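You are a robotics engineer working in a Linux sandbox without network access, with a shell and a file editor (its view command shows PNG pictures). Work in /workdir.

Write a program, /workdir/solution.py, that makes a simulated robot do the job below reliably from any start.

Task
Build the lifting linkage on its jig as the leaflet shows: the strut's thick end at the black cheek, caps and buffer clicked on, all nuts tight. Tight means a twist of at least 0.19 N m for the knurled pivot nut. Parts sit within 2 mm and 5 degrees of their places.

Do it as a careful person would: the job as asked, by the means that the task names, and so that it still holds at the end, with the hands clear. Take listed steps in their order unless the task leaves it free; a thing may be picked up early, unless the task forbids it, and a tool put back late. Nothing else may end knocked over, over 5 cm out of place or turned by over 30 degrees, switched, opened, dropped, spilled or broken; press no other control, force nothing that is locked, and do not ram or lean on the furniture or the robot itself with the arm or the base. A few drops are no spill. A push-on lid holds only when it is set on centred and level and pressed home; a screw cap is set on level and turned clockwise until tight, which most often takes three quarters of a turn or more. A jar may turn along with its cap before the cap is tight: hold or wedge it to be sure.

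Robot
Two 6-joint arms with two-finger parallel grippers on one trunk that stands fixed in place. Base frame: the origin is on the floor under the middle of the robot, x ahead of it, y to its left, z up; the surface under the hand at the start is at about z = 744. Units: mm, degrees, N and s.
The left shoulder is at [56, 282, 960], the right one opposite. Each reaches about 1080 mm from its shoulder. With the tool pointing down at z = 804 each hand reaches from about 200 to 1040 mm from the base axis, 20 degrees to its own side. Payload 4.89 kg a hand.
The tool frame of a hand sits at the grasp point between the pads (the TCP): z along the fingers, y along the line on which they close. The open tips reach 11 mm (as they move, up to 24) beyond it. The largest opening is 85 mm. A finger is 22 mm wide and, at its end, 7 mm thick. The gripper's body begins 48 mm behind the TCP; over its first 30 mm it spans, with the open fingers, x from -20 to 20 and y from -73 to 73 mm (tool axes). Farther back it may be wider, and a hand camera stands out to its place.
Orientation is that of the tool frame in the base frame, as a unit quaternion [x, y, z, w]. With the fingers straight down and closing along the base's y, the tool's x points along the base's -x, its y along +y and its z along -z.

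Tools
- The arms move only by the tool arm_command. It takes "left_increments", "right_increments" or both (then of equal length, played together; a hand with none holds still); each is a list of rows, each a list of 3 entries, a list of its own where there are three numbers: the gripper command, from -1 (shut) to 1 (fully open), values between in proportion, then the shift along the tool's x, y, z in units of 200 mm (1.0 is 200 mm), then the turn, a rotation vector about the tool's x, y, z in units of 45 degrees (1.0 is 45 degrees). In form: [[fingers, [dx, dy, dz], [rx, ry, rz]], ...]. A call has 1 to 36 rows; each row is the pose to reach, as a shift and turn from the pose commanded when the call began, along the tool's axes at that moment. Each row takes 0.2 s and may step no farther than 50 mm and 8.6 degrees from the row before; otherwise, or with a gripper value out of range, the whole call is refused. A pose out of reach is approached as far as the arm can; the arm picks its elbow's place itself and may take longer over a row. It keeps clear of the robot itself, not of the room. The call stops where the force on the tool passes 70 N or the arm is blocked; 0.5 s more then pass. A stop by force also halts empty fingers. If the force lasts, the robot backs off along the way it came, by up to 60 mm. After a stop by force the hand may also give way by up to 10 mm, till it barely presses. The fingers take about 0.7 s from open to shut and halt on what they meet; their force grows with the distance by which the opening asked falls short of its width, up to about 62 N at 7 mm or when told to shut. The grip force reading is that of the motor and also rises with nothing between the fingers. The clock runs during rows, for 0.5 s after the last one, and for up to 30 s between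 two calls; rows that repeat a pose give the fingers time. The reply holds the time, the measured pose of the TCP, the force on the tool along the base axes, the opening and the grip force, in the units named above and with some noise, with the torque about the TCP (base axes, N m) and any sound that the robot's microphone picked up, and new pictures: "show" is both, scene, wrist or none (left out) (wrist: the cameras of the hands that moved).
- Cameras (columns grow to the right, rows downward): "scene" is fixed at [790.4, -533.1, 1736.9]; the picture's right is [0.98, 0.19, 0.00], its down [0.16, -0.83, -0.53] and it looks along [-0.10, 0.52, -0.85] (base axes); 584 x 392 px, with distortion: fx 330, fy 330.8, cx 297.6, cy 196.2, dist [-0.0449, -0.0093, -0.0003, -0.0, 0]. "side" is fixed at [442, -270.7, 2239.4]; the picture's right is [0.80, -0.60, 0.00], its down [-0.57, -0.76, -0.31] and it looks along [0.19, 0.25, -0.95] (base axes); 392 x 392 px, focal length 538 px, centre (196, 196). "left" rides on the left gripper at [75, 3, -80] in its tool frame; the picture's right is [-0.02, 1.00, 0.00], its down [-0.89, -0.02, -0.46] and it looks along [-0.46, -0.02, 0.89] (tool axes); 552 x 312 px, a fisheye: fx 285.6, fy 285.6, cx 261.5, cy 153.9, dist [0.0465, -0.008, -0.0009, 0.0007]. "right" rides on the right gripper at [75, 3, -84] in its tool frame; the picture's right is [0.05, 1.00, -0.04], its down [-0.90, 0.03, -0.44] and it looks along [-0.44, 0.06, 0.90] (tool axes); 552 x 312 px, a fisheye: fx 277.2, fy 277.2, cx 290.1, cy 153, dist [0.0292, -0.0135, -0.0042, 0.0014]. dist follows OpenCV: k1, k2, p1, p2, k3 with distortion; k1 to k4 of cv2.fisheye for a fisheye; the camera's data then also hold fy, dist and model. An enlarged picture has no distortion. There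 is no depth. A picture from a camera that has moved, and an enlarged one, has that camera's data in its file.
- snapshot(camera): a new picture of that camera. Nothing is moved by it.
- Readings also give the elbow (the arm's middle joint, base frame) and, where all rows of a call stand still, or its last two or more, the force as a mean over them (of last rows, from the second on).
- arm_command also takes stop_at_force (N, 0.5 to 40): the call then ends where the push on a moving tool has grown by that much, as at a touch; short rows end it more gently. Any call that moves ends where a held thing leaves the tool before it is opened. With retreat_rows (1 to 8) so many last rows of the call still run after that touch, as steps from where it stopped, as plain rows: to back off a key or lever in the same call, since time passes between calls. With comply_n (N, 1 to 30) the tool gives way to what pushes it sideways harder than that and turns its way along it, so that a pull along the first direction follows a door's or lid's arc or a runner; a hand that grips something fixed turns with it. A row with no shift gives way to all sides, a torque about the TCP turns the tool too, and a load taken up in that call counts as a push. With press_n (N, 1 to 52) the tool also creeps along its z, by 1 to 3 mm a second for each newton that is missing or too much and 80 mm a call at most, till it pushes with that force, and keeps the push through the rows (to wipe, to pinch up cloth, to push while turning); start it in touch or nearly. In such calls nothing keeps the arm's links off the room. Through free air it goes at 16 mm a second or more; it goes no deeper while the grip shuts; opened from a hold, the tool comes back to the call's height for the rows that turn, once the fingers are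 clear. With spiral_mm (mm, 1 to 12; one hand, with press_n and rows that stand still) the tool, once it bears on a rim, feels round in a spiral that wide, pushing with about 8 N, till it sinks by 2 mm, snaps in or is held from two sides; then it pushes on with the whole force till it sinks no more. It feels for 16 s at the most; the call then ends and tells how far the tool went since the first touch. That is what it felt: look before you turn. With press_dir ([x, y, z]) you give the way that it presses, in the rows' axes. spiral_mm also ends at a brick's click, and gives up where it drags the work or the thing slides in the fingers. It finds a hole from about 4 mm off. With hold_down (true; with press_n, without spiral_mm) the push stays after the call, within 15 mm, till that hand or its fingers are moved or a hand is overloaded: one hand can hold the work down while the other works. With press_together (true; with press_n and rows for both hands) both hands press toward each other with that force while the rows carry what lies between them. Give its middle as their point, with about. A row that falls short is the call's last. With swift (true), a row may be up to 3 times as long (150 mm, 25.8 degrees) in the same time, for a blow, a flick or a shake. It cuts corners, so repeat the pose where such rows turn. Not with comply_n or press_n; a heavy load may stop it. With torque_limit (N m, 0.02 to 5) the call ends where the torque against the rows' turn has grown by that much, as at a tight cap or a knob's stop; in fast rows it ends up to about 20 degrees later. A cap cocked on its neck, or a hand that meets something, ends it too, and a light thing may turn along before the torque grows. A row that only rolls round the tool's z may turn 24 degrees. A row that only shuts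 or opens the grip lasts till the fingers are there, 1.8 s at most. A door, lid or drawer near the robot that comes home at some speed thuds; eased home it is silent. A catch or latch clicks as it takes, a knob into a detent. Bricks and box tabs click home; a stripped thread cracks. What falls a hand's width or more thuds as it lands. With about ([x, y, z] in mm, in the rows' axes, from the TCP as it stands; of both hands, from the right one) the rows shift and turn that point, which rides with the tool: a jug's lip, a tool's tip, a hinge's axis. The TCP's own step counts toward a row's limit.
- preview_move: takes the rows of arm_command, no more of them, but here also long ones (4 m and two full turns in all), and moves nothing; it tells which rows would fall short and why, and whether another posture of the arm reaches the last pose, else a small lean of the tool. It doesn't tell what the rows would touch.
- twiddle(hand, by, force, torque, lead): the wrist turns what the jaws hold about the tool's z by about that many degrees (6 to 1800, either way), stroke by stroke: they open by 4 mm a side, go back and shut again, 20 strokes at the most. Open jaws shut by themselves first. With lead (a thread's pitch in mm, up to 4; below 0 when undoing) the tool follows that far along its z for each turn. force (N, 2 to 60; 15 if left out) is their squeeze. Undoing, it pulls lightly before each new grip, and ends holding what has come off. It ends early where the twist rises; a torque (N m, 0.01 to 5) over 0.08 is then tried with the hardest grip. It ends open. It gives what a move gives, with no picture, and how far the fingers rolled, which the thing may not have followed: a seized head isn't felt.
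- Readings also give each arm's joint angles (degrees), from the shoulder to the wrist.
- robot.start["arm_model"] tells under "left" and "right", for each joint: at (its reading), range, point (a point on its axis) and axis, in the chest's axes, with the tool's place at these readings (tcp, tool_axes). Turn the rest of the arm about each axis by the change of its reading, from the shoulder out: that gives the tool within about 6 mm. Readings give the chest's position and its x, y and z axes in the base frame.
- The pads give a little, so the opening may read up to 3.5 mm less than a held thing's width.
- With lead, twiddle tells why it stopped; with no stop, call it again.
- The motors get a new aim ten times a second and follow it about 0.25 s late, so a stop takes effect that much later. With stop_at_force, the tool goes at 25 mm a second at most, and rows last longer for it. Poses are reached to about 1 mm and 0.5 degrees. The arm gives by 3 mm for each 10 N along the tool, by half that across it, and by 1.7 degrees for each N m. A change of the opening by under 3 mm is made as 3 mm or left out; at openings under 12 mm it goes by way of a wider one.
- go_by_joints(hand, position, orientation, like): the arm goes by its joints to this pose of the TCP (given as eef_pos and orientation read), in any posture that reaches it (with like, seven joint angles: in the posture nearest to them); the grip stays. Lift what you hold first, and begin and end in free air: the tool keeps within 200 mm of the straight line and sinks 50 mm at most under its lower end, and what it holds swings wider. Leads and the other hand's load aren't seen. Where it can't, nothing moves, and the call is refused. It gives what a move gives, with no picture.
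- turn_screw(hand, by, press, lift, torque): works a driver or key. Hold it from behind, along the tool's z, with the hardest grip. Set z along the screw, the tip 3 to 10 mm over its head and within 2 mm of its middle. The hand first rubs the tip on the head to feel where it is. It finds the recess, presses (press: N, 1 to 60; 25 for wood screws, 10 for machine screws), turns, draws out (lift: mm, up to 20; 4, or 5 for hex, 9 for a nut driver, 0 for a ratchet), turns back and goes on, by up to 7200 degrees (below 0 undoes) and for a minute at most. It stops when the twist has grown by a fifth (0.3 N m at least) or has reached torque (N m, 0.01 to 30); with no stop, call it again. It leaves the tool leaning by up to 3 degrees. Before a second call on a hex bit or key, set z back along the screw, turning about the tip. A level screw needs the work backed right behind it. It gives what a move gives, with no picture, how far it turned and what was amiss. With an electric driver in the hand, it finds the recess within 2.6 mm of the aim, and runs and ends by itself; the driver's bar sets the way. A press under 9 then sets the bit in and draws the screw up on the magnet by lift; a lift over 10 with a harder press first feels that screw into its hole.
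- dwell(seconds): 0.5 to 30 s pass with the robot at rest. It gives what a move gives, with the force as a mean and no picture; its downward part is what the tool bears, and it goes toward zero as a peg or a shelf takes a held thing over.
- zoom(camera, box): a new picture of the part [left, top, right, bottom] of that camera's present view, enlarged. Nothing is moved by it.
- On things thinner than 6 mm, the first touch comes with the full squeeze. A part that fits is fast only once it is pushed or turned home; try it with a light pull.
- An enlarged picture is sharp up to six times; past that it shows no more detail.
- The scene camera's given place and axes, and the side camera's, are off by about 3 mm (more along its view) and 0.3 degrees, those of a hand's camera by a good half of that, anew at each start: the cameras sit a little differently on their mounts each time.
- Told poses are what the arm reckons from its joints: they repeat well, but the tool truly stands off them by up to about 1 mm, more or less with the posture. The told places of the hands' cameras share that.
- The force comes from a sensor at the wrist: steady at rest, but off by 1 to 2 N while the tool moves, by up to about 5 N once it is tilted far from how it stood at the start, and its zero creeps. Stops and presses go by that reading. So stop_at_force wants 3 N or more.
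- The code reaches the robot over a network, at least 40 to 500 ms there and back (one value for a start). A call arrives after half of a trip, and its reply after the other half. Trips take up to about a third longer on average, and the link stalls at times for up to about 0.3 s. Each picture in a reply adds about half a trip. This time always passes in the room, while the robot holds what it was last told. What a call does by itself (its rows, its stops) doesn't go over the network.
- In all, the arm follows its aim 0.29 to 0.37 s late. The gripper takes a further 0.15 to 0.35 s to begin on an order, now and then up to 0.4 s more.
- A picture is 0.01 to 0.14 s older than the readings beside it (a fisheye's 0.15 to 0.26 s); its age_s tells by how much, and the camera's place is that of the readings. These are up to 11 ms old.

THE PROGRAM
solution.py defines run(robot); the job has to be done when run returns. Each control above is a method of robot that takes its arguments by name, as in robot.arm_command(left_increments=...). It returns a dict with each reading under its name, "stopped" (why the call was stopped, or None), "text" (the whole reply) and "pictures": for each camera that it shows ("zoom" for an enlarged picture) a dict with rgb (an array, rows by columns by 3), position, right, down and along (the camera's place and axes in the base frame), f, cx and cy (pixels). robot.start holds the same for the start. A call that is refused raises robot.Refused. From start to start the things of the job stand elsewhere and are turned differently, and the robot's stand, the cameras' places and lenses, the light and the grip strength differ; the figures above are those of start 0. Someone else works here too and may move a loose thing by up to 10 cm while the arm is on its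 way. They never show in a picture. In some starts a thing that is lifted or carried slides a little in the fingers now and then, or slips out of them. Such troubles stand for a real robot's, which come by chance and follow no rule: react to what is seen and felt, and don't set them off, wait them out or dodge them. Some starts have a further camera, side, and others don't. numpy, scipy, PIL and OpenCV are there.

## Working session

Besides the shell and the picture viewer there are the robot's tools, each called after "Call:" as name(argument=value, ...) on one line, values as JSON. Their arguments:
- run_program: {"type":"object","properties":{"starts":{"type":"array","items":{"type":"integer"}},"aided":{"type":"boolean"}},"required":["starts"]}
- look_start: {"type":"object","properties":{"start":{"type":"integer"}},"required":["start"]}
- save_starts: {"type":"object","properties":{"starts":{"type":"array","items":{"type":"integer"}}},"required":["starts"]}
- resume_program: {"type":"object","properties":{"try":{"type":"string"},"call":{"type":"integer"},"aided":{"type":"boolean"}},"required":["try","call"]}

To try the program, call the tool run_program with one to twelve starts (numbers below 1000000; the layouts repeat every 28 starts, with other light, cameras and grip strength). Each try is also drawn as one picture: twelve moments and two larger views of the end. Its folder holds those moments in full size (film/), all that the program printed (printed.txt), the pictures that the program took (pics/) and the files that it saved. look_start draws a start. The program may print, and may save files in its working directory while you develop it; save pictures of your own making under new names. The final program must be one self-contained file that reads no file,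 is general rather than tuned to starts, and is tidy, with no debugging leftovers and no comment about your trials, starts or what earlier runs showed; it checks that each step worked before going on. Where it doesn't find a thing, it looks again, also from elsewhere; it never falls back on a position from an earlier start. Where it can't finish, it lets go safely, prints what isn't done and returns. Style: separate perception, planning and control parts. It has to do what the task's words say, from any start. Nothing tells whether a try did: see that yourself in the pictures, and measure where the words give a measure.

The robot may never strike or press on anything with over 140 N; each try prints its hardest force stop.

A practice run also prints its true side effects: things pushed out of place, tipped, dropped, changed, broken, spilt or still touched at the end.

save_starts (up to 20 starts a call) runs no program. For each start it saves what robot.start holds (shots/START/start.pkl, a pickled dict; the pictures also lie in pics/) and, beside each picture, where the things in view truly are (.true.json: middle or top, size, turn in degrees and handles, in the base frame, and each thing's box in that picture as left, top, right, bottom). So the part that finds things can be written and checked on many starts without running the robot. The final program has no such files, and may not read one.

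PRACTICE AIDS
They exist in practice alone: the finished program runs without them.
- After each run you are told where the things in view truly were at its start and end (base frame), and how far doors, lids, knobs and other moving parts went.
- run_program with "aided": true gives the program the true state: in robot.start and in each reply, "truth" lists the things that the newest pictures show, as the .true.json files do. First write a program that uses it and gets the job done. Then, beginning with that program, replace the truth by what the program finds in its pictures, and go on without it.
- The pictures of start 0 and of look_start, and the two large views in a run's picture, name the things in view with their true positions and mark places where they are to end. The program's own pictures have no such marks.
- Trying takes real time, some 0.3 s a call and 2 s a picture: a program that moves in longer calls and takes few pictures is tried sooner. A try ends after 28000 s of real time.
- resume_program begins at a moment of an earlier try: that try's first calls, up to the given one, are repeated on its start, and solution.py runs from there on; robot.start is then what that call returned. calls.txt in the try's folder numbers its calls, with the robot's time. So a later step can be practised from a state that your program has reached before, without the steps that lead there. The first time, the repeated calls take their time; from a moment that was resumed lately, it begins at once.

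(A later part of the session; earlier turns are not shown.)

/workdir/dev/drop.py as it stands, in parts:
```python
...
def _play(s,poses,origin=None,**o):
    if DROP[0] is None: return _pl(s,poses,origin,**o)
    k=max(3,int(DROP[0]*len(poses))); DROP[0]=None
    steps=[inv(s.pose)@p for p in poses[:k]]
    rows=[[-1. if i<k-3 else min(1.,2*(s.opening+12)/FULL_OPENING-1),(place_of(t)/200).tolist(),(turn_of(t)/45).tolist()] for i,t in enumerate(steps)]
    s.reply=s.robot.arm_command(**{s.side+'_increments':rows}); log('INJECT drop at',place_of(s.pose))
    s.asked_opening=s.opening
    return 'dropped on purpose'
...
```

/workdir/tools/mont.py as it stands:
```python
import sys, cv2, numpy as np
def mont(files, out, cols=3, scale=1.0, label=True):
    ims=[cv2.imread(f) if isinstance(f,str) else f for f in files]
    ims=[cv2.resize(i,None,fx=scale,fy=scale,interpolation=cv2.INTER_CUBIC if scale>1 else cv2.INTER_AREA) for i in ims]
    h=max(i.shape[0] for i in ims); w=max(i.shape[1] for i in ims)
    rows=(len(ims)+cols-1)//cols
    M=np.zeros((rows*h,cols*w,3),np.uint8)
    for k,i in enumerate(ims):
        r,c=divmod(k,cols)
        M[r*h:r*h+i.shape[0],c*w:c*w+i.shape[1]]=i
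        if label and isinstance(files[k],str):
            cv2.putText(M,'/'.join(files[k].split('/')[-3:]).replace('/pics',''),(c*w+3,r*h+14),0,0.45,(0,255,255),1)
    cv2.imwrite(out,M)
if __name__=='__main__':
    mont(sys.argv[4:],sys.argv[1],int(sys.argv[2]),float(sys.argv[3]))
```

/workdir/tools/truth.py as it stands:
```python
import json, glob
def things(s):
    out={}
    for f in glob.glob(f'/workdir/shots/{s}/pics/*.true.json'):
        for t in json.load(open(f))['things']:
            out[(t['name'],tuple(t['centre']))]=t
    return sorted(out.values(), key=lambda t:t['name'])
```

Call:
run_program(starts=[1,4,5,6,17,18,19])

```text
start 1: the program ran to its end; ended at 880 s after 469 calls; force stops 0; side effects: lk strut was dropped, not set down; picture: runs/019_start1/film.png
truly, at the start (base frame, mm): pinned column cheek middle [714.0, 351.0, 763.0], turned -91.0 degrees; outer column cheek middle [856.0, -232.0, 750.0], turned 149.0 degrees; flanged bush middle [515.0, 6.0, 747.0], turned 33.0 degrees; flanged bush middle [613.0, 14.0, 747.0], turned 164.0 degrees; pinned head cheek middle [824.0, -162.0, 763.0], turned -66.0 degrees; outer head cheek middle [649.0, 448.0, 750.0], turned 82.0 degrees; flanged bush middle [491.0, -134.0, 747.0], turned 153.0 degrees; flanged bush middle [722.0, -341.0, 747.0], turned -104.0 degrees; gas strut middle [584.0, -171.0, 755.0], turned -74.0 degrees; linkage bar middle [430.0, 262.0, 746.0], turned -80.0 degrees; linkage bar middle [530.0, 223.0, 746.0], turned -87.0 degrees; eye cap middle [619.0, -123.0, 739.0], turned -89.0 degrees; knurled pivot nut middle [435.0, 486.0, 741.0], turned -74.0 degrees; knurled pivot nut middle [499.0, 507.0, 741.0], turned -75.0 degrees; eye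 cap middle [694.0, -252.0, 739.0], turned 117.0 degrees; knurled pivot nut middle [560.0, -391.0, 741.0], turned 135.0 degrees
truly, at the end (base frame, mm): pinned column cheek middle [678.0, 237.0, 773.0], turned -80.0 degrees; outer column cheek middle [856.0, -232.0, 750.0], turned 149.0 degrees; flanged bush middle [515.0, 6.0, 747.0], turned 33.0 degrees; flanged bush middle [613.0, 14.0, 747.0], turned 164.0 degrees; pinned head cheek middle [724.0, -40.0, 773.0], turned -81.0 degrees; outer head cheek middle [649.0, 448.0, 750.0], turned 82.0 degrees; flanged bush middle [491.0, -134.0, 747.0], turned 153.0 degrees; flanged bush middle [722.0, -341.0, 747.0], turned -104.0 degrees; gas strut middle [617.0, -116.0, 744.0], turned -76.0 degrees; linkage bar middle [430.0, 262.0, 746.0], turned -80.0 degrees; linkage bar middle [530.0, 223.0, 746.0], turned -87.0 degrees; eye cap middle [595.0, -123.0, 739.0], turned 145.0 degrees; knurled pivot nut middle [435.0, 486.0, 741.0], turned -74.0 degrees; knurled pivot nut middle [499.0, 507.0, 741.0], turned -75.0 degrees; eye cap middle [694.0, -252.0, 739.0], turned 117.0 degrees; knurled pivot nut middle [560.0, -391.0, 741.0], turned 135.0 degrees
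Stopped: no gas strut is found within reach. Not done: gas strut on the studs, eye cap on the column stud, eye cap on the head stud, buffer on its peg, flanged bush on the rear column pin, flanged bush on the front column pin, flanged bush on the rear head pin, flanged bush on the front head pin, linkage bar on the rear bushes, linkage bar on the front bushes, outer column cheek on its pins, outer head cheek on its pins, knurled pivot nut on the rear column pin, knurled pivot nut on the front column pin, knurled pivot nut on the rear head pin, knurled pivot nut on the front head pin.

start 4: the program ran to its end; ended at 957 s after 470 calls; force stops 0; side effects: lk strut on the floor; picture: runs/019_start4/film.png
truly, at the start (base frame, mm): pinned column cheek middle [922.0, 187.0, 770.0], turned -108.0 degrees; outer column cheek middle [661.0, -438.0, 758.0], turned -19.0 degrees; flanged bush middle [572.0, -70.0, 755.0], turned -84.0 degrees; flanged bush middle [543.0, -226.0, 755.0], turned 97.0 degrees; pinned head cheek middle [642.0, -299.0, 770.0], turned 74.0 degrees; outer head cheek middle [860.0, 331.0, 758.0], turned 137.0 degrees; flanged bush middle [553.0, -109.0, 755.0], turned -104.0 degrees; flanged bush middle [448.0, -419.0, 755.0], turned 60.0 degrees; gas strut middle [474.0, -195.0, 762.0], turned -106.0 degrees; linkage bar middle [570.0, 196.0, 753.0], turned -114.0 degrees; linkage bar middle [643.0, 137.0, 753.0], turned -98.0 degrees; eye cap middle [605.0, -127.0, 747.0], turned 164.0 degrees; knurled pivot nut middle [739.0, 326.0, 748.0], turned 169.0 degrees; knurled pivot nut middle [657.0, 461.0, 748.0], turned -4.0 degrees; eye cap middle [489.0, -385.0, 747.0], turned -166.0 degrees; knurled pivot nut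 middle [532.0, -304.0, 748.0], turned 66.0 degrees
truly, at the end (base frame, mm): pinned column cheek middle [760.0, 79.0, 780.0], turned -102.0 degrees; outer column cheek middle [661.0, -438.0, 758.0], turned -19.0 degrees; flanged bush middle [572.0, -70.0, 755.0], turned -84.0 degrees; flanged bush middle [543.0, -226.0, 755.0], turned 97.0 degrees; pinned head cheek middle [704.0, -196.0, 780.0], turned -102.0 degrees; outer head cheek middle [860.0, 331.0, 758.0], turned 137.0 degrees; flanged bush middle [553.0, -109.0, 755.0], turned -104.0 degrees; flanged bush middle [448.0, -419.0, 755.0], turned 60.0 degrees; gas strut middle [264.0, 81.0, 11.0], turned -101.0 degrees; linkage bar middle [570.0, 196.0, 753.0], turned -114.0 degrees; linkage bar middle [643.0, 137.0, 753.0], turned -98.0 degrees; eye cap middle [605.0, -127.0, 747.0], turned 164.0 degrees; knurled pivot nut middle [739.0, 326.0, 748.0], turned 169.0 degrees; knurled pivot nut middle [657.0, 461.0, 748.0], turned -4.0 degrees; eye cap middle [489.0, -385.0, 747.0], turned -166.0 degrees; knurled pivot nut middle [532.0, -304.0, 748.0], turned 66.0 degrees
Stopped: no gas strut is found within reach. Not done: gas strut on the studs, eye cap on the column stud, eye cap on the head stud, buffer on its peg, flanged bush on the rear column pin, flanged bush on the front column pin, flanged bush on the rear head pin, flanged bush on the front head pin, linkage bar on the rear bushes, linkage bar on the front bushes, outer column cheek on its pins, outer head cheek on its pins, knurled pivot nut on the rear column pin, knurled pivot nut on the front column pin, knurled pivot nut on the rear head pin, knurled pivot nut on the front head pin.

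start 5: the simulator could not run this start; take another

start 6: the simulator could not run this start; take another

start 17: the simulator could not run this start; take another

start 18: the program ran to its end; ended at 104 s after 49 calls; force stops 0; side effects: none; picture: runs/019_start18/film.png
truly, at the start (base frame, mm): pinned column cheek middle [794.0, -501.0, 772.0], turned -18.0 degrees; outer column cheek middle [865.0, 141.0, 760.0], turned -116.0 degrees; flanged bush middle [588.0, -169.0, 757.0], turned -119.0 degrees; flanged bush middle [596.0, -117.0, 757.0], turned 131.0 degrees; pinned head cheek middle [899.0, 42.0, 772.0], turned -65.0 degrees; outer head cheek middle [776.0, -598.0, 760.0], turned -83.0 degrees; flanged bush middle [691.0, -473.0, 757.0], turned 123.0 degrees; flanged bush middle [620.0, -554.0, 757.0], turned 2.0 degrees; gas strut middle [624.0, -357.0, 764.0], turned -103.0 degrees; linkage bar middle [653.0, -23.0, 755.0], turned -94.0 degrees; linkage bar middle [726.0, -221.0, 755.0], turned 88.0 degrees; eye cap middle [704.0, -632.0, 749.0], turned 145.0 degrees; knurled pivot nut middle [697.0, 310.0, 750.0], turned -120.0 degrees; knurled pivot nut middle [683.0, -535.0, 750.0], turned -176.0 degrees; eye cap middle [709.0, 184.0, 749.0], turned -169.0 degrees; knurled pivot nut middle [714.0, -416.0, 750.0], turned 49.0 degrees
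truly, at the end (base frame, mm): pinned column cheek middle [794.0, -501.0, 772.0], turned -18.0 degrees; outer column cheek middle [865.0, 141.0, 760.0], turned -116.0 degrees; flanged bush middle [588.0, -169.0, 757.0], turned -119.0 degrees; flanged bush middle [596.0, -117.0, 757.0], turned 131.0 degrees; pinned head cheek middle [899.0, 42.0, 772.0], turned -65.0 degrees; outer head cheek middle [776.0, -598.0, 760.0], turned -83.0 degrees; flanged bush middle [691.0, -473.0, 757.0], turned 123.0 degrees; flanged bush middle [620.0, -554.0, 757.0], turned 2.0 degrees; gas strut middle [624.0, -357.0, 764.0], turned -103.0 degrees; linkage bar middle [653.0, -23.0, 755.0], turned -94.0 degrees; linkage bar middle [726.0, -221.0, 755.0], turned 88.0 degrees; eye cap middle [704.0, -632.0, 749.0], turned 145.0 degrees; knurled pivot nut middle [697.0, 310.0, 750.0], turned -120.0 degrees; knurled pivot nut middle [683.0, -535.0, 750.0], turned -176.0 degrees; eye cap middle [709.0, 184.0, 749.0], turned -169.0 degrees; knurled pivot nut middle [714.0, -416.0, 750.0], turned 49.0 degrees
Stopped: the left arm was stopped (fell short). Not done: pinned column cheek in its pocket, pinned head cheek in its pocket, gas strut on the studs, eye cap on the column stud, eye cap on the head stud, buffer on its peg, flanged bush on the rear column pin, flanged bush on the front column pin, flanged bush on the rear head pin, flanged bush on the front head pin, linkage bar on the rear bushes, linkage bar on the front bushes, outer column cheek on its pins, outer head cheek on its pins, knurled pivot nut on the rear column pin, knurled pivot nut on the front column pin, knurled pivot nut on the rear head pin, knurled pivot nut on the front head pin.

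start 19: the program ran to its end; ended at 887 s after 472 calls; force stops 0; side effects: lk head clip was dropped, not set down; picture: runs/019_start19/film.png
truly, at the start (base frame, mm): pinned column cheek middle [718.0, -370.0, 769.0], turned 96.0 degrees; outer column cheek middle [806.0, 280.0, 758.0], turned -42.0 degrees; flanged bush middle [610.0, -191.0, 754.0], turned 111.0 degrees; flanged bush middle [543.0, -407.0, 754.0], turned 165.0 degrees; pinned head cheek middle [819.0, 168.0, 769.0], turned 92.0 degrees; outer head cheek middle [780.0, -484.0, 758.0], turned 53.0 degrees; flanged bush middle [664.0, -569.0, 754.0], turned 71.0 degrees; flanged bush middle [543.0, -353.0, 754.0], turned -118.0 degrees; gas strut middle [483.0, -262.0, 761.0], turned -95.0 degrees; linkage bar middle [529.0, 144.0, 752.0], turned -99.0 degrees; linkage bar middle [611.0, 80.0, 752.0], turned -89.0 degrees; eye cap middle [574.0, 329.0, 746.0], turned -112.0 degrees; knurled pivot nut middle [516.0, 331.0, 747.0], turned 161.0 degrees; knurled pivot nut middle [543.0, -202.0, 747.0], turned 82.0 degrees; eye cap middle [469.0, -470.0, 746.0], turned -68.0 degrees; knurled pivot nut middle [642.0, -306.0, 747.0], turned -29.0 degrees
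truly, at the end (base frame, mm): pinned column cheek middle [742.0, 63.0, 779.0], turned -93.0 degrees; outer column cheek middle [806.0, 280.0, 758.0], turned -42.0 degrees; flanged bush middle [784.0, 60.0, 772.0], turned 107.0 degrees; flanged bush middle [705.0, -208.0, 771.0], turned -161.0 degrees; pinned head cheek middle [726.0, -217.0, 779.0], turned -93.0 degrees; outer head cheek middle [780.0, -484.0, 758.0], turned 53.0 degrees; flanged bush middle [768.0, -219.0, 772.0], turned 53.0 degrees; flanged bush middle [700.0, 65.0, 772.0], turned -106.0 degrees; gas strut middle [734.0, -77.0, 770.0], turned -88.0 degrees; linkage bar middle [529.0, 144.0, 752.0], turned -99.0 degrees; linkage bar middle [611.0, 80.0, 752.0], turned -89.0 degrees; eye cap middle [731.0, 45.0, 779.0], turned 179.0 degrees; knurled pivot nut middle [516.0, 331.0, 747.0], turned 161.0 degrees; knurled pivot nut middle [543.0, -202.0, 747.0], turned 82.0 degrees; eye cap middle [672.0, -294.0, 746.0], turned 61.0 degrees; knurled pivot nut middle [642.0, -306.0, 747.0], turned -29.0 degrees
Stopped: no flanged bush is found within reach. Not done: flanged bush on the front head pin, linkage bar on the rear bushes, linkage bar on the front bushes, outer column cheek on its pins, outer head cheek on its pins, knurled pivot nut on the rear column pin, knurled pivot nut on the front column pin, knurled pivot nut on the rear head pin, knurled pivot nut on the front head pin.
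```

```bash
cd /workdir; ls runs | grep 019; python3 tools/sum.py 019; for s in 5 6 17 18; do echo == $s; tail -n 4 runs/019_start$s/log.txt | cut -c1-260; done
```

```text
019_start1
019_start17
019_start18
019_start19
019_start4
019_start5
019_start6
019_start1 2:DROP; 2:IF36 0.22 n 1466 tilt 14 z 15.0; 2:IF37 0.24 n 1509 tilt 46 z 20.1; 2:IF38 0.26 n 1430 tilt 15 z 1.4; 2:nofind; 2:IF39 0.34 n 1536 tilt 44 z -44.0; 2:nofind; 2:nofind; 2:IF40 0.35 n 1542 tilt 46 z -44.1; 2:nofind; 2:nofind; 2:IF41 0.55 n 641 tilt 5 z -4.9 False; 2:IF42 0.32 n 1526 tilt 40 z -49.6; 2:nofind; 2:nofind; 2:IF43 0.26 n 1441 tilt 5 z -3.7; 2:nofind; 2:nofind; 2:IF44 0.34 n 1533 tilt 46 z -47.6; 2:nofind; 2:nofind; 2:GIVEUP; END real 820 cpu 206 mem 497
019_start4 0:DROP; 0:IF8 0.73 n 1284 tilt 0 z 9.4; 0:pushed [-0.27 -0.27]; 1:DROP; 1:IF17 0.72 n 1129 tilt 0 z -0.2; 2:#151 heard: thud | stopped in row 5 (right hand): the held thing left the tool; the commanded pose is now the measu; 2:DROP; 2:IF41 0.23 n 1541 tilt 28 z 27.3; 2:IF42 0.24 n 1611 tilt 44 z -21.6; 2:nofind; 2:IF43 0.23 n 1394 tilt 27 z -23.6; 2:nofind; 2:nofind; 2:nofind; 2:nofind; 2:nofind; 2:nofind; 2:IF44 0.23 n 1488 tilt 37 z -18.3; 2:nofind; 2:nofind; 2:nofind; 2:nofind; 2:GIVEUP; END real 828 cpu 204 mem 496
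019_start5 1:DROP; 1:IF21 0.78 n 1128 tilt 0 z -0.4; 2:stop(gas,36); 2:cost15; 3:DROP; 3:IF72 0.37 n 266 tilt 65 z 14.6; 4:IF86 0.38 n 266 tilt 66 z 14.5; 4:nofind; 4:IF87 0.47 n 84 tilt 37 z 5.4 False; 4:nofind; 4:IF88 0.37 n 268 tilt 65 z 14.6; 4:nofind; 4:IF89 0.50 n 87 tilt 33 z 5.9 False; 4:nofind; 4:IF90 0.44 n 98 tilt 10 z 8.3 False; 4:nofind; 4:IF91 0.37 n 267 tilt 67 z 14.6; 4:nofind; 4:IF92 0.48 n 94 tilt 10 z 8.2 False; 4:nofind; 4:IF93 0.61 n 49 tilt 10 z 7.9 False; 4:nofind; 4:IF94 0.44 n 92 tilt 27 z 6.4 False; 4:nofind; 4:IF95 0.47 n 93 tilt 8 z 8.7 False; 4:nofind; 4:IF96 0.45 n 87 tilt 34 z 5.9 False; 4:nofind; 4:IF97 0.40 n 141 tilt 8 z 9.1 False; 4:nofind; 4:GIVEUP; 5:DROP; 5:IF106 0.67 n 368 tilt 90 z -0.3; 5:stop(buffer,42); 5:IF117 0.76 n 351 tilt 1 z -0.5; 6:DROP; 6:IF139 0.80 n 563 tilt 0 z -0.4; 8:DROP; 8:IF174 0.73 n 563 tilt 0 z -0.6; 9:DROP; 9:IF196 0.76 n 518 tilt 0 z 17.4; 10:DROP; 10:IF218 0.82 n 1086 tilt 0 z -0.1; 10:slid F226 0.93>0.50 [ 0. 0.88 -0. ] [ 0.03 0.9 -0.42]; 11:pushed [-0.58 -0.4 ]; 13:DROP; 13:IF264 0.91 n 558 tilt 0 z -0.4; 13:cost19; 14:DROP; 14:IF286 0.63 n 231 tilt 1 z -0.3; 15:DROP; 15:#1052 heard: thud; 15:IF306 0.44 n 152 tilt 94 z -12.8 False; 15:IF307 0.68 n 179 tilt 122 z 53.0
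019_start6 0:cost22; 1:DROP; 1:IF21 0.72 n 1133 tilt 4 z 9.8; 2:pushed [0.18 0.18]; 3:DROP; 3:IF58 0.71 n 280 tilt 91 z -0.4; 3:moved; 3:IF63 0.67 n 292 tilt 0 z -0.5; 3:slid F73 0.77>0.68 [-1.79 -0.15 2.45] [ 0. -1.47 -0. ]; 4:stop(eye,54); 4:IF87 0.72 n 291 tilt 1 z 0.3; 4:DROP; 4:IF96 0.73 n 291 tilt 0 z 0.1; 5:cost24; 5:#300 heard: thud; 5:DROP; 5:IF118 0.90 n 236 tilt 0 z 0.7; 5:cost19; 6:cost14; 6:DROP; 6:IF140 0.79 n 563 tilt 0 z 9.9; 6:cost16; 7:DROP; 7:IF162 0.75 n 563 tilt 1 z -0.4; 8:DROP; 8:IF184 0.44 n 548 tilt 96 z -2.7; 9:IF198 0.40 n 527 tilt 107 z -0.6; 9:IF199 0.14 n 563 tilt 62 z -6.7; 9:IF200 0.13 n 565 tilt 54 z 16.9; 9:nofind; 9:IF201 0.39 n 550 tilt 94 z -3.1; 9:IF202 0.15 n 564 tilt 62 z -17.0; 9:IF203 0.12 n 566 tilt 54 z 17.4; 9:nofind; 9:IF204 0.39 n 527 tilt 107 z -0.7; 9:IF205 0.16 n 563 tilt 62 z -15.7; 9:IF206 0.12 n 565 tilt 54 z 16.9; 9:nofind; 9:IF207 0.16 n 565 tilt 63 z -16.3; 9:IF208 0.43 n 549 tilt 94 z -3.5; 9:IF209 0.12 n 565 tilt 54 z 17.3; 9:nofind; 9:IF210 0.15 n 563 tilt 63 z -15.9; 9:IF211 0.41 n 550 tilt 93 z -3.0; 9:IF212 0.13 n 564 tilt 58 z 18.8; 9:nofind; 9:IF213 0.38 n 527 tilt 107 z -0.7; 9:IF214 0.15 n 564 tilt 62 z -16.2; 9:IF215 0.15 n 546 tilt 54 z 43.7; 9:nofind; 9:IF216 0.39 n 551 tilt 93 z -3.8; 9:IF217 0.15 n 563 tilt 62 z -16.7; 9:IF218 0.13 n 566 tilt 58 z 28.0; 9:nofind; 9:IF219 0.15 n 564 tilt 62 z -16.3; 9:IF220 0.41 n 550 tilt 95 z -2.9; 9:IF221 0.13 n 549 tilt 58 z 19.9; 9:nofind; 9:IF222 0.39 n 551 tilt 93 z -3.2; 9:IF223 0.14 n 563 tilt 62 z 3.6; 9:IF224 0.13 n 548 tilt 58 z 19.6; 9:nofind; 9:IF225 0.41 n 549 tilt 94 z -3.2; 9:IF226 0.15 n 563 tilt 62 z -15.7; 9:IF227 0.13 n 566 tilt 58 z 28.3; 9:nofind; 9:IF228 0.39 n 550 tilt 94 z -3.7; 9:IF229 0.15 n 563 tilt 62 z -15.1; 9:IF230 0.12 n 565 tilt 54 z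 17.1; 9:nofind; 9:IF231 0.42 n 549 tilt 95 z -2.9; 9:IF232 0.16 n 563 tilt 64 z -15.9
019_start17 1:cost18; 2:pushed [0.22 0.02]; 3:DROP; 3:IF49 0.62 n 291 tilt 0 z 10.1; 3:T'the fingers met something',); 3:IF54 0.72 n 291 tilt 0 z 0.2; 3:cost14; 4:nofind; 4:DROP; 4:IF76 0.72 n 279 tilt 179 z -0.1; 4:stop(eye,47); 4:slid F84 0.76>0.64 [-5.68 0.48 5.82] [-0.03 4.63 -0. ]; 4:IF87 0.72 n 279 tilt 179 z -0.3; 4:stop(eye,48); 4:IF98 0.00 n 0 tilt 0 z -9.0; 4:IF99 0.00 n 0 tilt 0 z -9.0; 4:nofind; 4:IF100 0.00 n 0 tilt 0 z -4.0; 4:nofind; 4:IF101 0.00 n 0 tilt 0 z -9.0; 4:nofind; 4:IF102 0.00 n 0 tilt 0 z -9.0; 4:nofind; 4:IF103 0.00 n 0 tilt 0 z -9.0; 4:nofind; 4:IF104 0.00 n 0 tilt 0 z -9.0; 4:nofind; 4:IF105 0.00 n 0 tilt 0 z -4.0; 4:nofind; 4:IF106 0.00 n 0 tilt 0 z -4.0; 4:nofind; 4:GIVEUP; 5:DROP; 5:IF115 0.89 n 351 tilt 0 z 9.7; 6:DROP; 6:IF137 0.74 n 563 tilt 1 z -0.2; 7:DROP; 7:IF159 0.61 n 560 tilt 101 z -1.0; 8:DROP; 8:IF181 0.82 n 562 tilt 0 z -0.5; 9:stop(flanged,48); 9:slid F200 0.71>0.42 [ 0.63 0.91 -0.39] [ 0.11 -0.58 0. ]; 9:IF205 0.77 n 563 tilt 0 z -0.4; 10:pushed [ 2.12 -0.28]; 10:pushed [-0.18 -0.28]; 11:pushed [ 2.34 -0.08]; 11:pushed [-0.46 -0.08]; 14:DROP; 14:IF273 0.57 n 231 tilt 0 z 42.3; 15:DROP; 15:IF293 0.66 n 231 tilt 26 z 42.2
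019_start18 -1:T'the left arm was stopped (fell short)',); END real 88 cpu 17 mem 475
019_start19 1:cost13; 1:DROP; 1:IF21 0.73 n 1127 tilt 5 z 9.4; 3:DROP; 3:IF58 0.66 n 291 tilt 1 z -0.2; 4:DROP; 4:IF80 0.67 n 291 tilt 0 z -1.2; 4:nofind; 4:nofind; 4:nofind; 4:nofind; 4:nofind; 4:nofind; 4:nofind; 4:nofind; 4:nofind; 4:nofind; 4:nofind; 4:GIVEUP; 5:DROP; 5:IF89 0.69 n 351 tilt 0 z 0.1; 8:DROP; 8:IF137 0.71 n 331 tilt 180 z 18.8; 9:stop(flanged,64); 9:T'the fingers met something',); 9:IF155 0.68 n 331 tilt 179 z 18.8; 9:nofind; 9:stop(flanged,65); 9:T'the fingers met something',); 9:IF160 0.73 n 332 tilt 180 z 19.0; 9:nofind; 9:stop(flanged,64); 9:T'the fingers met something',); 9:IF165 0.65 n 332 tilt 180 z 18.6; 9:nofind; 9:stop(flanged,65); 9:T'the fingers met something',); 9:IF170 0.66 n 334 tilt 180 z 18.8; 9:nofind; 9:stop(flanged,64); 9:T'the fingers met something',); 9:IF175 0.47 n 522 tilt 94 z 16.1; 9:IF176 0.40 n 175 tilt 116 z -7.7; 9:IF177 0.00 n 0 tilt 0 z -9.0; 9:IF178 0.66 n 512 tilt 101 z 16.9; 9:nofind; 9:nofind; 9:nofind; 9:GIVEUP; END real 742 cpu 119 mem 498
== 5
  #1074 arm r rows 5  t 1828.8 r1 p [611.1, -499.1, 790.9] F [-0.9, -0.2, 0.9] M [0.04, -0.07, 0.01] o 34.3 0.1 
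   F310 locate sup 0.64 n 154 [-0.06  0.    0.07] [ 0.  0. -0.]
   F311 locate sup 0.65 n 77 [-0.02  0.01  0.02] [ 0.  0. -0.]
  #1076 arm r rows 6 {'stop_at_force': 6.0} t 1830.9 r1 p [610.0, -499.0, 768.1] F [-0.7, 0.0, 0.5] M [0.0, -0.07, 0.0] o 34.3 0.0 
== 6
  #995 arm l rows 15  t 1887.7 r2 p [825.7, 666.9, 860.3] F [-0.7, 0.3, -1.0] M [-0.1, -0.1, -0.01] o 84.8 0.1 
   F232 identify [992, 994, 996]
   INSPECT flanged bush [820. 671. 747.] sup 0.16 n 563 tilt 64 z -15.9 True
  #997 arm l rows 24  t 1896.9 r3 p [934.5, 690.5, 884.4] F [-0.5, -0.6, -1.1] M [-0.01, -0.08, 0.0] o 84.8 0.1 
== 17
   F299 check_hold sup 0.72 n 76 [-1.85 -0.01  1.71] [ 0.   -2.82 -0.  ]
  #911 arm r rows 5  t 1481.7 r1 p [633.1, -298.3, 795.4] F [-0.1, 0.5, -1.0] M [-0.04, 0.0, 0.04] o 27.6 67.7 
   F300 check_hold sup 0.65 n 77 [-0.03 -0.01  0.  ] [ 0.01 -0.16  0.  ]
   F301 check_hold sup 0.67 n 77 [-1.59  0.07  1.87] [ 0.  -2.4 -0. ]
== 18
  #48 arm l rows 6  t 103.1 r6 p [801.3, -148.8, 873.7] F [-0.7, 0.5, 0.5] M [-0.08, -0.1, -0.01] o 0.0 51.2 
TROUBLE Trouble ('the left arm was stopped (fell short)',)
  #49 arm l rows 22  t 104.3 r1 p [799.6, -147.4, 893.5] F [-0.3, -0.1, 0.4] M [0.01, -0.06, -0.03] o 0.0 51.1 
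END real 88 cpu 17 mem 475
```

```bash
cd /workdir && ls -l --time-style=full-iso runs/019_*/log.txt; ls runs/019_start5 | head -50; cat runs/019_start5/printed.txt 2>/dev/null | tail; tail -n 12 runs/019_start18/log.txt | cut -c1-250; dmesg 2>/dev/null | tail -5; cat dev/showfit.py; cat dev/off.py
```

```text
-rw-r--r-- 1 agent agent  34279 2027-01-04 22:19:52.986985041 +0000 runs/019_start1/log.txt
-rw-r--r-- 1 agent agent  95577 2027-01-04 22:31:00.911013213 +0000 runs/019_start17/log.txt
-rw-r--r-- 1 agent agent   2936 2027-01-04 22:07:41.274954179 +0000 runs/019_start18/log.txt
-rw-r--r-- 1 agent agent  50926 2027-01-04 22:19:08.598983169 +0000 runs/019_start19/log.txt
-rw-r--r-- 1 agent agent  36029 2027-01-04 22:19:58.576115595 +0000 runs/019_start4/log.txt
-rw-r--r-- 1 agent agent 103330 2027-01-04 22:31:02.080929931 +0000 runs/019_start5/log.txt
-rw-r--r-- 1 agent agent  89034 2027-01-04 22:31:00.983057185 +0000 runs/019_start6/log.txt
log.txt
pics
printed.txt
scene098.pkl
scene1016.pkl
scene1059.pkl
scene194.pkl
scene247.pkl
scene279.pkl
scene311.pkl
scene343.pkl
scene375.pkl
scene407.pkl
scene439.pkl
scene471.pkl
scene503.pkl
scene535.pkl
scene567.pkl
scene599.pkl
scene625.pkl
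scene651.pkl
scene698.pkl
scene762.pkl
scene806.pkl
scene854.pkl
scene971.pkl
solution.py
state00.pkl
state01.pkl
state02.pkl
state03.pkl
state04.pkl
state05.pkl
state06.pkl
state07.pkl
state08.pkl
state09.pkl
state10.pkl
state11.pkl
state12.pkl
state13.pkl
state14.pkl
state15.pkl
  #33 arm r rows 14  t 57.5 r2 p [756.7, -357.3, 902.3] F [0.0, -0.8, -0.1] M [0.12, 0.0, 0.03] o 85.3 0.1 
  #35 arm r rows 14  t 61.8 r1 p [814.5, -374.4, 914.5] F [0.0, -0.2, -0.4] M [0.03, -0.02, -0.02] o 85.3 0.1 
  #37 arm r rows 11  t 65.6 r1 p [807.4, -264.3, 915.5] F [-0.4, -0.7, 0.0] M [0.1, -0.07, 0.01] o 85.3 0.1 
  #39 arm r rows 14  t 69.9 r2 p [418.8, -558.8, 1089.4] F [0.1, -0.2, -0.3] M [0.05, 0.05, -0.01] o 85.3 0.0 
  #40 arm l rows 21  t 75.1 r2 p [826.6, -67.1, 897.1] F [-0.8, 0.4, 0.4] M [-0.07, -0.11, -0.03] o 85.3 0.0 
  #42 arm l rows 13  t 79.2 r1 p [870.8, -25.4, 896.0] F [0.1, 0.8, -0.7] M [-0.14, -0.01, -0.04] o 85.3 0.0 
  #44 arm l rows 14  t 83.5 r1 p [792.8, -67.9, 887.3] F [0.1, 0.9, 1.3] M [-0.13, 0.07, -0.07] o 85.3 0.1 
  #46 arm l rows 5  t 86.1 r1 p [776.6, -153.7, 895.5] F [-0.2, 0.5, 0.9] M [-0.08, 0.0, -0.03] o 85.3 0.0 
  #48 arm l rows 6  t 103.1 r6 p [801.3, -148.8, 873.7] F [-0.7, 0.5, 0.5] M [-0.08, -0.1, -0.01] o 0.0 51.2 
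TROUBLE Trouble ('the left arm was stopped (fell short)',)
  #49 arm l rows 22  t 104.3 r1 p [799.6, -147.4, 893.5] F [-0.3, -0.1, 0.4] M [0.01, -0.06, -0.03] o 0.0 51.1 
END real 88 cpu 17 mem 475
from load import *
run=sys.argv[1]; V,C=load(run); V={v.n:v for v in V if v}; F=pickle.load(open('/workdir/runs/%s/fits.pkl'%run,'rb')); ims=[]
for a in sys.argv[4:]:
    if a[0]=='n': im=V[int(a[1:])].rgb[...,::-1].copy(); cv2.putText(im,a,(3,14),0,.5,(0,255,255)); ims.append(im); continue
    i,*sel=a.split(':'); f=F[int(i)]
    for k,(n,e) in enumerate(zip(f['views'],f['edges'])):
        if sel and str(k) not in sel: continue
        im=draw(V[n],[(np.float64(e),f['pose'],(255,0,255))])[...,::-1].copy(); cv2.putText(im,'F%s n%d'%(i,n),(3,14),0,.5,(0,255,255)); ims.append(im)
mont(ims,'/workdir/view/a.png',int(sys.argv[2]),float(sys.argv[3]))
from load import *
import sol, gzip
cv2.setNumThreads(1)
sol.log=print
class U(pickle.Unpickler):
    def persistent_load(s,i): return None if i[0]=='robot' else getattr(sol,i[1]) if i[0]=='cls' else [k for k in KINDS if k.name==i[1]][0]
def unp(run,name): return U(gzip.open('/workdir/runs/%s/%s.pkl'%(run,name))).load()
```

```bash
cd /workdir && cat dev/load.py; cat dev/t7.py; for s in 1 4 5 6 17 19; do echo == $s; grep -E "^ LEG|INJECT|INSPECT" runs/019_start$s/log.txt | grep -A1 -B1 INJECT | grep -v '^--' | sed -e 's/  */ /g' | cut -c1-130 | paste - - - | sed -e 's/cost[^[]*//; s/INSPECT[^[]*/=> /; s/INJECT drop at/@/' | cut -c1-220; done
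```

```text
import sys,glob,pickle,json,time
sys.path[:0]=['/workdir/dev','/workdir/tools']
from sol import *
from mont import mont
from truth import things
np.set_printoptions(suppress=True, precision=2, linewidth=200)
class Cam(HandCamera):
    def __init__(s,told): s.told_mount=s.mount=told; s.white=np.full(3,230.)
def load(run):
    if not run.startswith('/'): run='/workdir/runs/'+run
    P=pickle.load(open(run+'/pics.pkl','rb')); files=sorted(glob.glob(run+'/pics/*_zoom.json'),key=lambda f:int(f.split('/')[-1].split('_')[0]))
    J=[(json.load(open(f)),f) for f in files]
    cams={}; V=[]; k=0
    for p in P:
        pic=dict(p['picture'])
        for kk in range(k,len(J)):
            if np.allclose(J[kk][0]['position'],pic['position']) and np.allclose(J[kk][0]['along'],pic['along']): break
        else: V.append(None); continue
        k=kk+1
        pic['rgb']=cv2.imread(J[kk][1][:-4]+'png')[...,::-1].copy()
        c=cams.setdefault(p['cam'],Cam(p['told'])); c.mount=p['mount']
        v=View(pic,c,p['opening']); v.n=p['n']; v.file=J[kk][1][:-4]+'png'; V.append(v)
    return V,list(cams.values())
def save(name,rgb): cv2.imwrite('/workdir/view/'+name+'.png',np.uint8(np.clip(rgb,0,255))[...,::-1])
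def draw(view,items,img=None,scale=1):
    img=cv2.resize(view.rgb,None,fx=scale,fy=scale,interpolation=cv2.INTER_CUBIC) if img is None else img
    for edges,pose,col in items:
        for u,v in (view.project(view.edge_points(edges_at(pose,edges)))+.5)*scale-.5:
            if 0<=u<img.shape[1]-1 and 0<=v<img.shape[0]-1: img[int(round(v)),int(round(u))]=col
    return img
from off import *
job=unp('018_start11','state04'); sc=job.scene
V,C=load('018_start11'); V={v.n:v for v in V if v}
for c in C: c.white=job.hands['right'].camera.white
for ns in ((183,185,187),(214,216,218)):
    sc.parts=[p for p in sc.parts if not(p.kind is CAP and p.seat is None)]
    t=time.time(); S=Survey([V[n] for n in ns],np.array((830,-60))-280,(560,560)); print([place_of(p) for p in sc.suspects(S,CAP)],time.time()-t)
    print([(place_of(f.pose),round(float(f.support),2)) for f in S.find_by_hue(BUSH,sc.bench+np.arange(0,56,5))])
for ns,g in (((189,191),(872,-126,744)),((171,173),(839,-341,744)),((221,),(729,9,756))):
    t=time.time(); f=identify([V[n] for n in ns],CAP,shift(*g),sc.solids().near(g,70)); print(f.support,f.seen,tilt_of(f.pose),Part(CAP,f.pose).middle,time.time()-t)
for kind,T,h in ((CAP,turn(y=180),9.6),(CAP,turn(z=30)@turn(y=90),7.9),(BUSH,turn(z=170)@turn(y=102),14),(BUSH,turn(z=-10)@turn(y=102),14),(BUFFER,turn(z=80)@turn(y=90),9.5),(BUSH,turn(y=180),25.6)):
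    p=Part(kind,shift(760,-220,sc.bench+h)@T); sc.parts.append(p); t=time.time(); l=job.planner.next_leg(p,sc.jig); sc.parts.remove(p)
    print(kind.name,l and (l.side,round(l.cost),round(60/l.grasp.cost),lean_and_yaw(p.pose@l.grasp.tool),lean_and_yaw(l.goal@l.grasp.tool),place_of(l.goal),round(tilt_of(l.goal)),round(carry(l.goal,kind.skin)[:,2].min()-sc.bench,1)),'%.1fs'%(time.time()-t))
job=unp('018_start16','state01'); sc=job.scene; sc.parts=[p for p in sc.parts if p.kind is not HEAD_CHEEK]
V,C=load('018_start16'); V={v.n:v for v in V if v}
for c in C: c.white=job.hands['right'].camera.white
t=time.time(); S=Survey([V[n] for n in (96,98,100)],np.array((860,-160))-280,(560,560)); su=sc.suspects(S,HEAD_CHEEK); print([(place_of(p),turn_of(p)) for p in su],time.time()-t)
f=identify([V[n] for n in (96,98,100,154)],HEAD_CHEEK,su[0],sc.solids().near(place_of(su[0]),120)); print(f.support,f.seen,tilt_of(f.pose),place_of(f.pose),time.time()-t)
== 1
 LEG left gas strut last [ 585. -172. 753.] [ 0. 0. -74.] -> [700.7 98.3 763.3] [ -0. -0. -76.]	@ [623.2 -33. 840.4]	 => [ 585. -106. 753.] sup 0.22 n 1466 tilt 14 z 15.0 True
== 4
 LEG left pinned column cheek last [921. 185. 742.] [ 0. -0. -18.] -> [759.7 78. 751.2] [ -0. -0. -12.]	@ [760.1 76.7 809.2]	 => [759. 78. 751.] sup 0.73 n 1284 tilt 0 z 9.4 True
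 LEG right pinned head cheek last [ 642. -300. 741.] [-0. 0. 74.] -> [ 703.2 -196.3 751.2] [ -0. -0. -102.]	@ [ 679. -289.7 866.8]	 => [ 677. -304. 742.] sup 0.72 n 1129 tilt 0 z -0.2 True
 LEG right gas strut last [ 474. -195. 760.] [ 0. 0. 74.] -> [731.4 -59.1 770.2] [-0. -0. 83.]	@ [ 532.7 -138.8 847.4]	 => [621. -75. 791.] sup 0.23 n 1541 tilt 28 z 27.3 True
== 5
 LEG right pinned head cheek last [ 816. -289. 742.] [ 0. -0. 14.] -> [ 758.7 -178.8 752.4] [-0. -0. -3.]	@ [ 746.8 -178.5 843.8]	 => [ 785. -284. 743.] sup 0.78 n 1128 tilt 0 z -0.4 True
 LEG left eye cap last [537. 309. 741.] [ -0. 0. -15.] -> [763.8 83.3 775.4] [ -0. -0. -78.]	@ [640.3 206.5 848.7]	 => [592. 251. 752.] sup 0.37 n 266 tilt 65 z 14.6 True
 LEG left buffer last [ 633. -198. 744.] [-0. -0. 0.] -> [775.7 114.7 760.4] [-0. -0. 27.]	@ [ 669.1 -118.9 851.9]	 => [ 606. -245. 742.] sup 0.67 n 368 tilt 90 z -0.3 True
 LEG left flanged bush last [610. -35. 741.] [ -0. 0. -15.] -> [816.8 98.3 760.4] [-0. -0. -3.]	@ [655.8 -5.3 859. ]	 => [612. -32. 742.] sup 0.80 n 563 tilt 0 z -0.4 True
 LEG right flanged bush last [ 691. -259. 741.] [-0. 0. 75.] -> [ 800.6 -181.3 760.4] [ -0. -0. -18.]	@ [ 709.3 -246.6 857.6]	 => [ 689. -258. 742.] sup 0.73 n 563 tilt 0 z -0.6 True
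 LEG right flanged bush last [ 691. -258. 742.] [-0. 0. 75.] -> [ 716.7 -176.4 760.4] [-0. -0. -3.]	@ [ 717.8 -176.4 871.5]	 => [ 710. -195. 752.] sup 0.76 n 518 tilt 0 z 17.4 True
 LEG right linkage bar last [645. 182. 741.] [-0. -0. 70.] -> [808.7 -41.5 763.6] [-0. -0. 87.]	@ [661.5 160.6 849.6]	 => [645. 182. 742.] sup 0.82 n 1086 tilt 0 z -0.1 True
 LEG right outer head cheek last [ 673. -423. 754.] [-0. -0. 39.] -> [ 758.7 -178.8 786. ] [-0. -0. -3.]	@ [ 751.3 -205. 858.4]	 => [ 725. -278. 742.] sup 0.91 n 558 tilt 0 z -0.4 True
 LEG left knurled pivot nut last [619. 335. 742.] [ 0. -0. 0.] -> [816.8 98.3 794. ] [-0. -0. -3.]	@ [691.6 248.8 855. ]	 => [661. 292. 742.] sup 0.63 n 231 tilt 1 z -0.3 True
 LEG right knurled pivot nut last [ 640. -322. 742.] [-0. 0. 0.] -> [732.9 103.1 794. ] [-0. -0. -3.]	@ [690.6 -95.1 858. ]	 => [ 681. -227. 744.] sup 0.44 n 152 tilt 94 z -12.8 False
== 6
 LEG right pinned head cheek last [ 803. -432. 746.] [ -0. -0. 103.] -> [ 808.9 -263.6 756.9] [ 0. -0. -59.]	@ [ 771. -262. 872.2]	 => [ 822. -276. 760.] sup 0.72 n 1133 tilt 4 z 9.8 True
 LEG right eye cap last [ 630. -355. 746.] [-0. -8. -0.] -> [863.1 -7.1 779.9] [ 8. -2. 76.]	@ [ 795.1 -107.7 856. ]	 => [ 602. -105. 752.] sup 0.71 n 280 tilt 91 z -0.4 True
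 LEG right eye cap last [ 692. -189. 747.] [ 0. -0. -15.] -> [ 823. -248.6 779.9] [ 0. -0. -29.]	@ [ 744.3 -212.8 852.8]	 => [ 698. -191. 747.] sup 0.73 n 291 tilt 0 z 0.1 True
 LEG left buffer last [1020. 70. 747.] [ -8. -31. -15.] -> [880.6 21.5 764.9] [-32. -0. -89.]	@ [974.5 61.3 855.8]	 => [992. 63. 747.] sup 0.90 n 236 tilt 0 z 0.7 True
 LEG right flanged bush last [ 695. -110. 745.] [ 0. -16. -0.] -> [917.9 -2.3 764.9] [ 4. -15. 16.]	@ [889.6 -14.2 873.1]	 => [823. -42. 747.] sup 0.79 n 563 tilt 0 z 9.9 True
 LEG left flanged bush last [ 595. -120. 747.] [-0. 0. 15.] -> [836.5 18.2 764.9] [ 0. -0. -29.]	@ [642.3 -94.4 864. ]	 => [ 590. -116. 747.] sup 0.75 n 563 tilt 1 z -0.4 True
 LEG right flanged bush last [ 720. -366. 744.] [ 0. -0. 15.] -> [ 849.6 -273.9 764.9] [ 0. -0. -29.]	@ [ 741.9 -349.6 861.8]	 => [ 747. -385. 747.] sup 0.44 n 548 tilt 96 z -2.7 True
== 17
 LEG left eye cap last [522. 306. 745.] [-0. 0. -0.] -> [738.8 5.2 778.8] [ -0. -0. -77.]	@ [721.8 27.5 852.7]	 => [689. 70. 756.] sup 0.62 n 291 tilt 0 z 10.1 True
 LEG left eye cap last [621. 355. 746.] [ -4. -16. -14.] -> [ 748.3 -239.4 778.8] [ -9. -14. -32.]	@ [668.3 129.2 854.7]	 => [657. 171. 746.] sup 0.72 n 279 tilt 179 z -0.1 True
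 LEG right buffer last [ 666. -351. 745.] [-0. -0. 30.] -> [750.2 36.8 763.8] [-0. -0. 28.]	@ [726.7 -73.9 855.4]	 => [712. -99. 751.] sup 0.89 n 351 tilt 0 z 9.7 True
 LEG left flanged bush last [700. 118. 746.] [ 0. -0. 0.] -> [791.5 21. 763.8] [-0. -0. -2.]	@ [735.7 80.1 864.8]	 => [710. 107. 746.] sup 0.74 n 563 tilt 1 z -0.2 True
 LEG right flanged bush last [ 474. -329. 745.] [ 0. 0. 15.] -> [707.6 24.6 763.8] [ -0. -0. -17.]	@ [629.3 -93.6 869.8]	 => [ 615. -187. 746.] sup 0.61 n 560 tilt 101 z -1.0 True
 LEG right flanged bush last [ 788. -441. 746.] [ 0. -0. 30.] -> [ 779.5 -258.8 763.8] [ -0. -0. -17.]	@ [ 783.2 -336.7 867.4]	 => [ 783. -382. 746.] sup 0.82 n 562 tilt 0 z -0.5 True
 LEG right knurled pivot nut last [ 596. -328. 744.] [-0. -0. 30.] -> [791.5 21. 797.4] [-0. -0. -2.]	@ [ 721.9 -103.6 862.1]	 => [ 691. -159. 790.] sup 0.57 n 231 tilt 0 z 42.3 True
 LEG right knurled pivot nut last [ 728. -425. 745.] [0. 0. 0.] -> [707.6 24.6 797.4] [-0. -0. -2.]	@ [707.6 23.3 865.8]	 => [709. -15. 795.] sup 0.66 n 231 tilt 26 z 42.2 True
== 19
 LEG left pinned head cheek last [819. 167. 741.] [ 0. -0. -88.] -> [ 725.5 -217.1 750.8] [-0. -0. 87.]	@ [ 698.3 -181.5 866.3]	 => [ 737. -145. 755.] sup 0.73 n 1127 tilt 5 z 9.4 True
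 LEG left eye cap last [574. 329. 741.] [-0. -0. 30.] -> [730.6 45.1 773.8] [ -0. -0. -78.]	@ [698.2 106.6 847.4]	 => [675. 151. 741.] sup 0.66 n 291 tilt 1 z -0.2 True
 LEG right eye cap last [ 469. -470. 741.] [ 0. 0. -0.] -> [ 736.5 -199.7 773.8] [ -0. -0. -18.]	@ [ 694.2 -240.1 848.2]	 => [ 671. -294. 741.] sup 0.67 n 291 tilt 0 z -1.2 True
 LEG left buffer last [506. -47. 742.] [ 0. 0. 45.] -> [742.5 76.4 758.8] [-0. -0. 27.]	@ [532.5 -33.2 849.9]	 => [505. -54. 741.] sup 0.69 n 351 tilt 0 z 0.1 True
 LEG right flanged bush last [ 542. -407. 740.] [ 0. 0. -0.] -> [ 767.4 -219.5 758.8] [ -0. -0. -18.]	@ [ 744. -237.3 868.4]	 => [ 705. -214. 771.] sup 0.71 n 331 tilt 180 z 18.8 True
```

View /workdir/runs/019_start1/film.png

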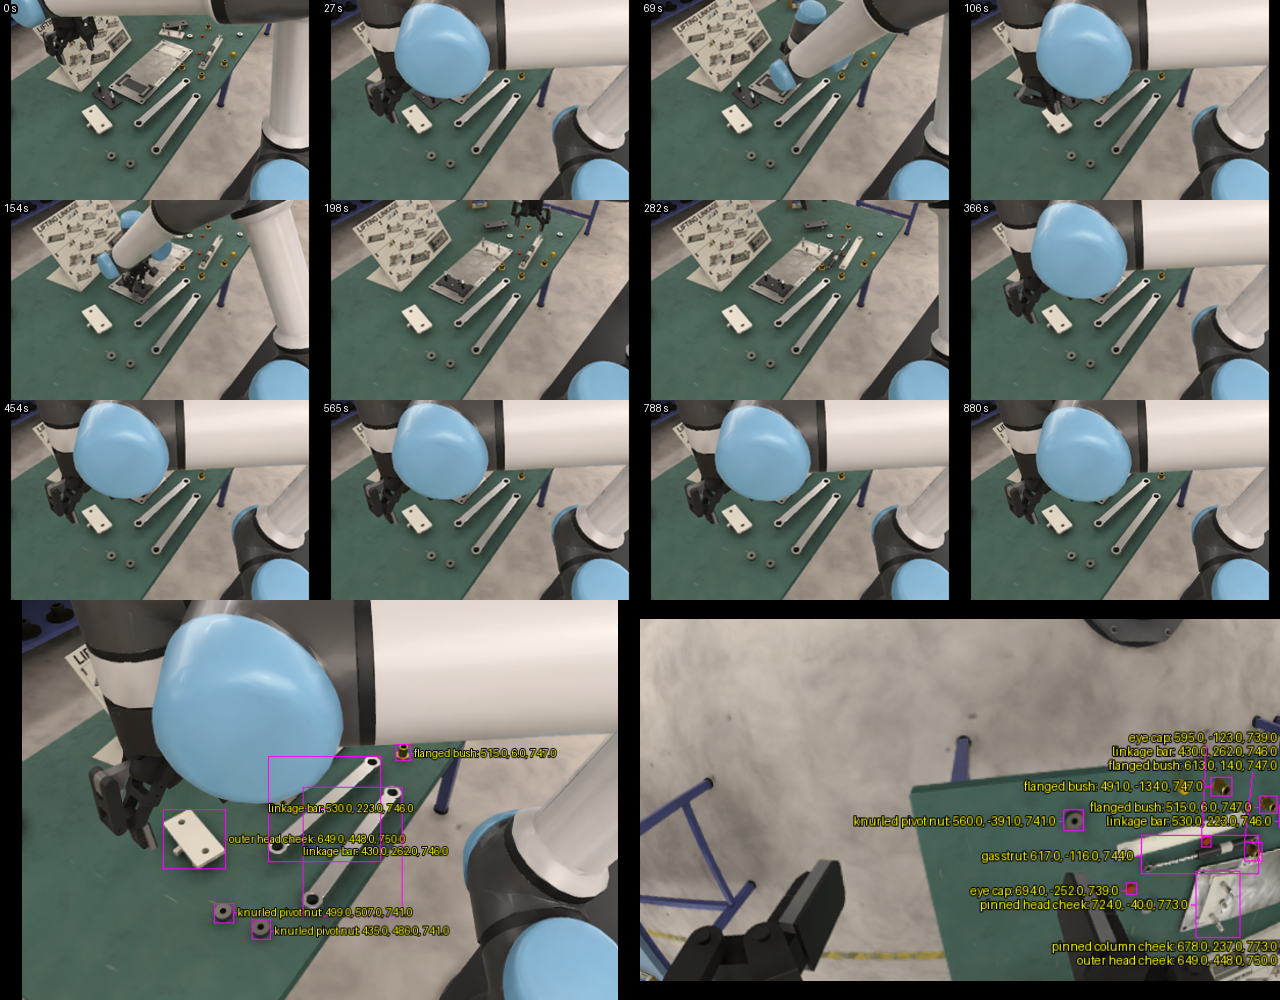

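```bash
cd /workdir && for r in runs/01[5-8]_*; do grep -H -B3 -A0 "left the tool" $r/log.txt | grep -v TROUBLE | grep -E "#|LEG" | sed -e 's/runs.//; s/.log.txt//; s/ M \[[^]]*\]//' | cut -c1-190; done; grep -h "INSPECT\|^ LEG" runs/018_start11/log.txt | head -12 | cut -c1-150
```

```text
018_start11-  #112 arm l rows 2  t 236.8 r2 p [594.8, -102.3, 780.5] F [-0.5, 0.1, -0.4] o 18.9 96.4 
018_start11:  #114 arm l rows 5  t 238.3 r1 p [594.9, -102.2, 805.0] F [-0.3, -0.1, -0.6] o 0.0 48.2 stopped in row 5 (left hand): the held thing left the tool; the commanded pose is now the
018_start11-  #177 arm r rows 5  t 331.9 r2 p [838.6, -341.5, 792.8] F [-0.5, 0.0, 0.1] o 15.2 96.6 
018_start11:  #179 arm r rows 16  t 335.2 r3 p [833.7, -67.5, 848.4] F [0.5, -0.1, 0.0] o 0.0 74.5 stopped in row 12 (right hand): the held thing left the tool; the commanded pose is now the
018_start16-  #90 arm r rows 5  t 234.5 r3 p [969.6, -281.2, 779.9] F [1.0, -0.4, -3.2] o 56.0 43.1 
018_start16:  #92 arm r rows 12  t 238.6 r3 p [859.0, -161.0, 802.7] F [0.7, 0.4, 0.7] o 42.0 1.9 stopped in row 11 (right hand): the held thing left the tool; the commanded pose is now the 
018_start7-  #520 arm r rows 5  t 938.2 r1 p [604.5, -426.1, 797.3] F [-0.6, 0.1, -1.4] o 27.9 42.8 
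018_start7:  #522 arm r rows 24  t 939.8 r1 p [631.2, -366.3, 853.9] F [-0.6, 0.6, -0.6] o 0.0 31.5 stopped in row 5 (right hand): the held thing left the tool; the commanded pose is now the
 LEG left pinned column cheek last cost 2.1 w 56 [700. 358. 742.] [ 0.  0. 25.] -> [768.2 236.4 752.6] [-0.  0. 13.]
 LEG right pinned head cheek last cost 2.7 w 56 [ 833. -183.  742.] [-0. -0. 10.] -> [828.8 -37.  752.6] [-0.  0. 13.]
 LEG left gas strut last cost 2.5 w 19 [ 602. -132.  762.] [  0.  -1. -74.] -> [798.5  99.7 771.6] [ -0.   0. -73.]
 LEG left gas strut last cost 2.6 w 19 [ 603. -132.  761.] [  1.  -2. -74.] -> [798.5  99.7 771.6] [ -0.   0. -73.]
 LEG left eye cap last cost 5.4 w 16 [ 746. -134.  742.] [ 0. -0. 30.] -> [762.3 216.6 775.6] [ -0.   0. -62.]
 LEG right eye cap last cost 3.7 w 16 [ 838. -343.  743.] [ 0. -0. 30.] -> [834.7 -17.2 775.6] [ -0.   0. -17.]
 LEG right eye cap last cost 4.3 w 16 [ 872. -126.  744.] [ -0.  -0. -30.] -> [834.7 -17.2 775.6] [ -0.   0. -17.]
 LEG left eye cap last cost 34.2 w 16 [728.   9. 752.] [-20.  35.  30.] -> [834.7 -17.2 775.6] [-40.   2.  88.]
```

```bash
cd /workdir/dev && python3 showfit.py 019_start1 3 0.6 36 41 && cp ../view/a.png ../view/b.png; grep -n SUSPECTS ../runs/019_start1/log.txt | cut -c1-200 | head -5
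```

```text
127:   SUSPECTS 129 [[585.0, -106.0, 753.0], [606.0, 90.0, 785.0], [586.0, -31.0, 765.0], [630.0, -243.0, 774.0]]
156:   SUSPECTS 172 []
172:   SUSPECTS 198 [[910.0, 155.0, 743.0]]
193:   SUSPECTS 230 []
209:   SUSPECTS 256 [[910.0, 155.0, 743.0]]
```

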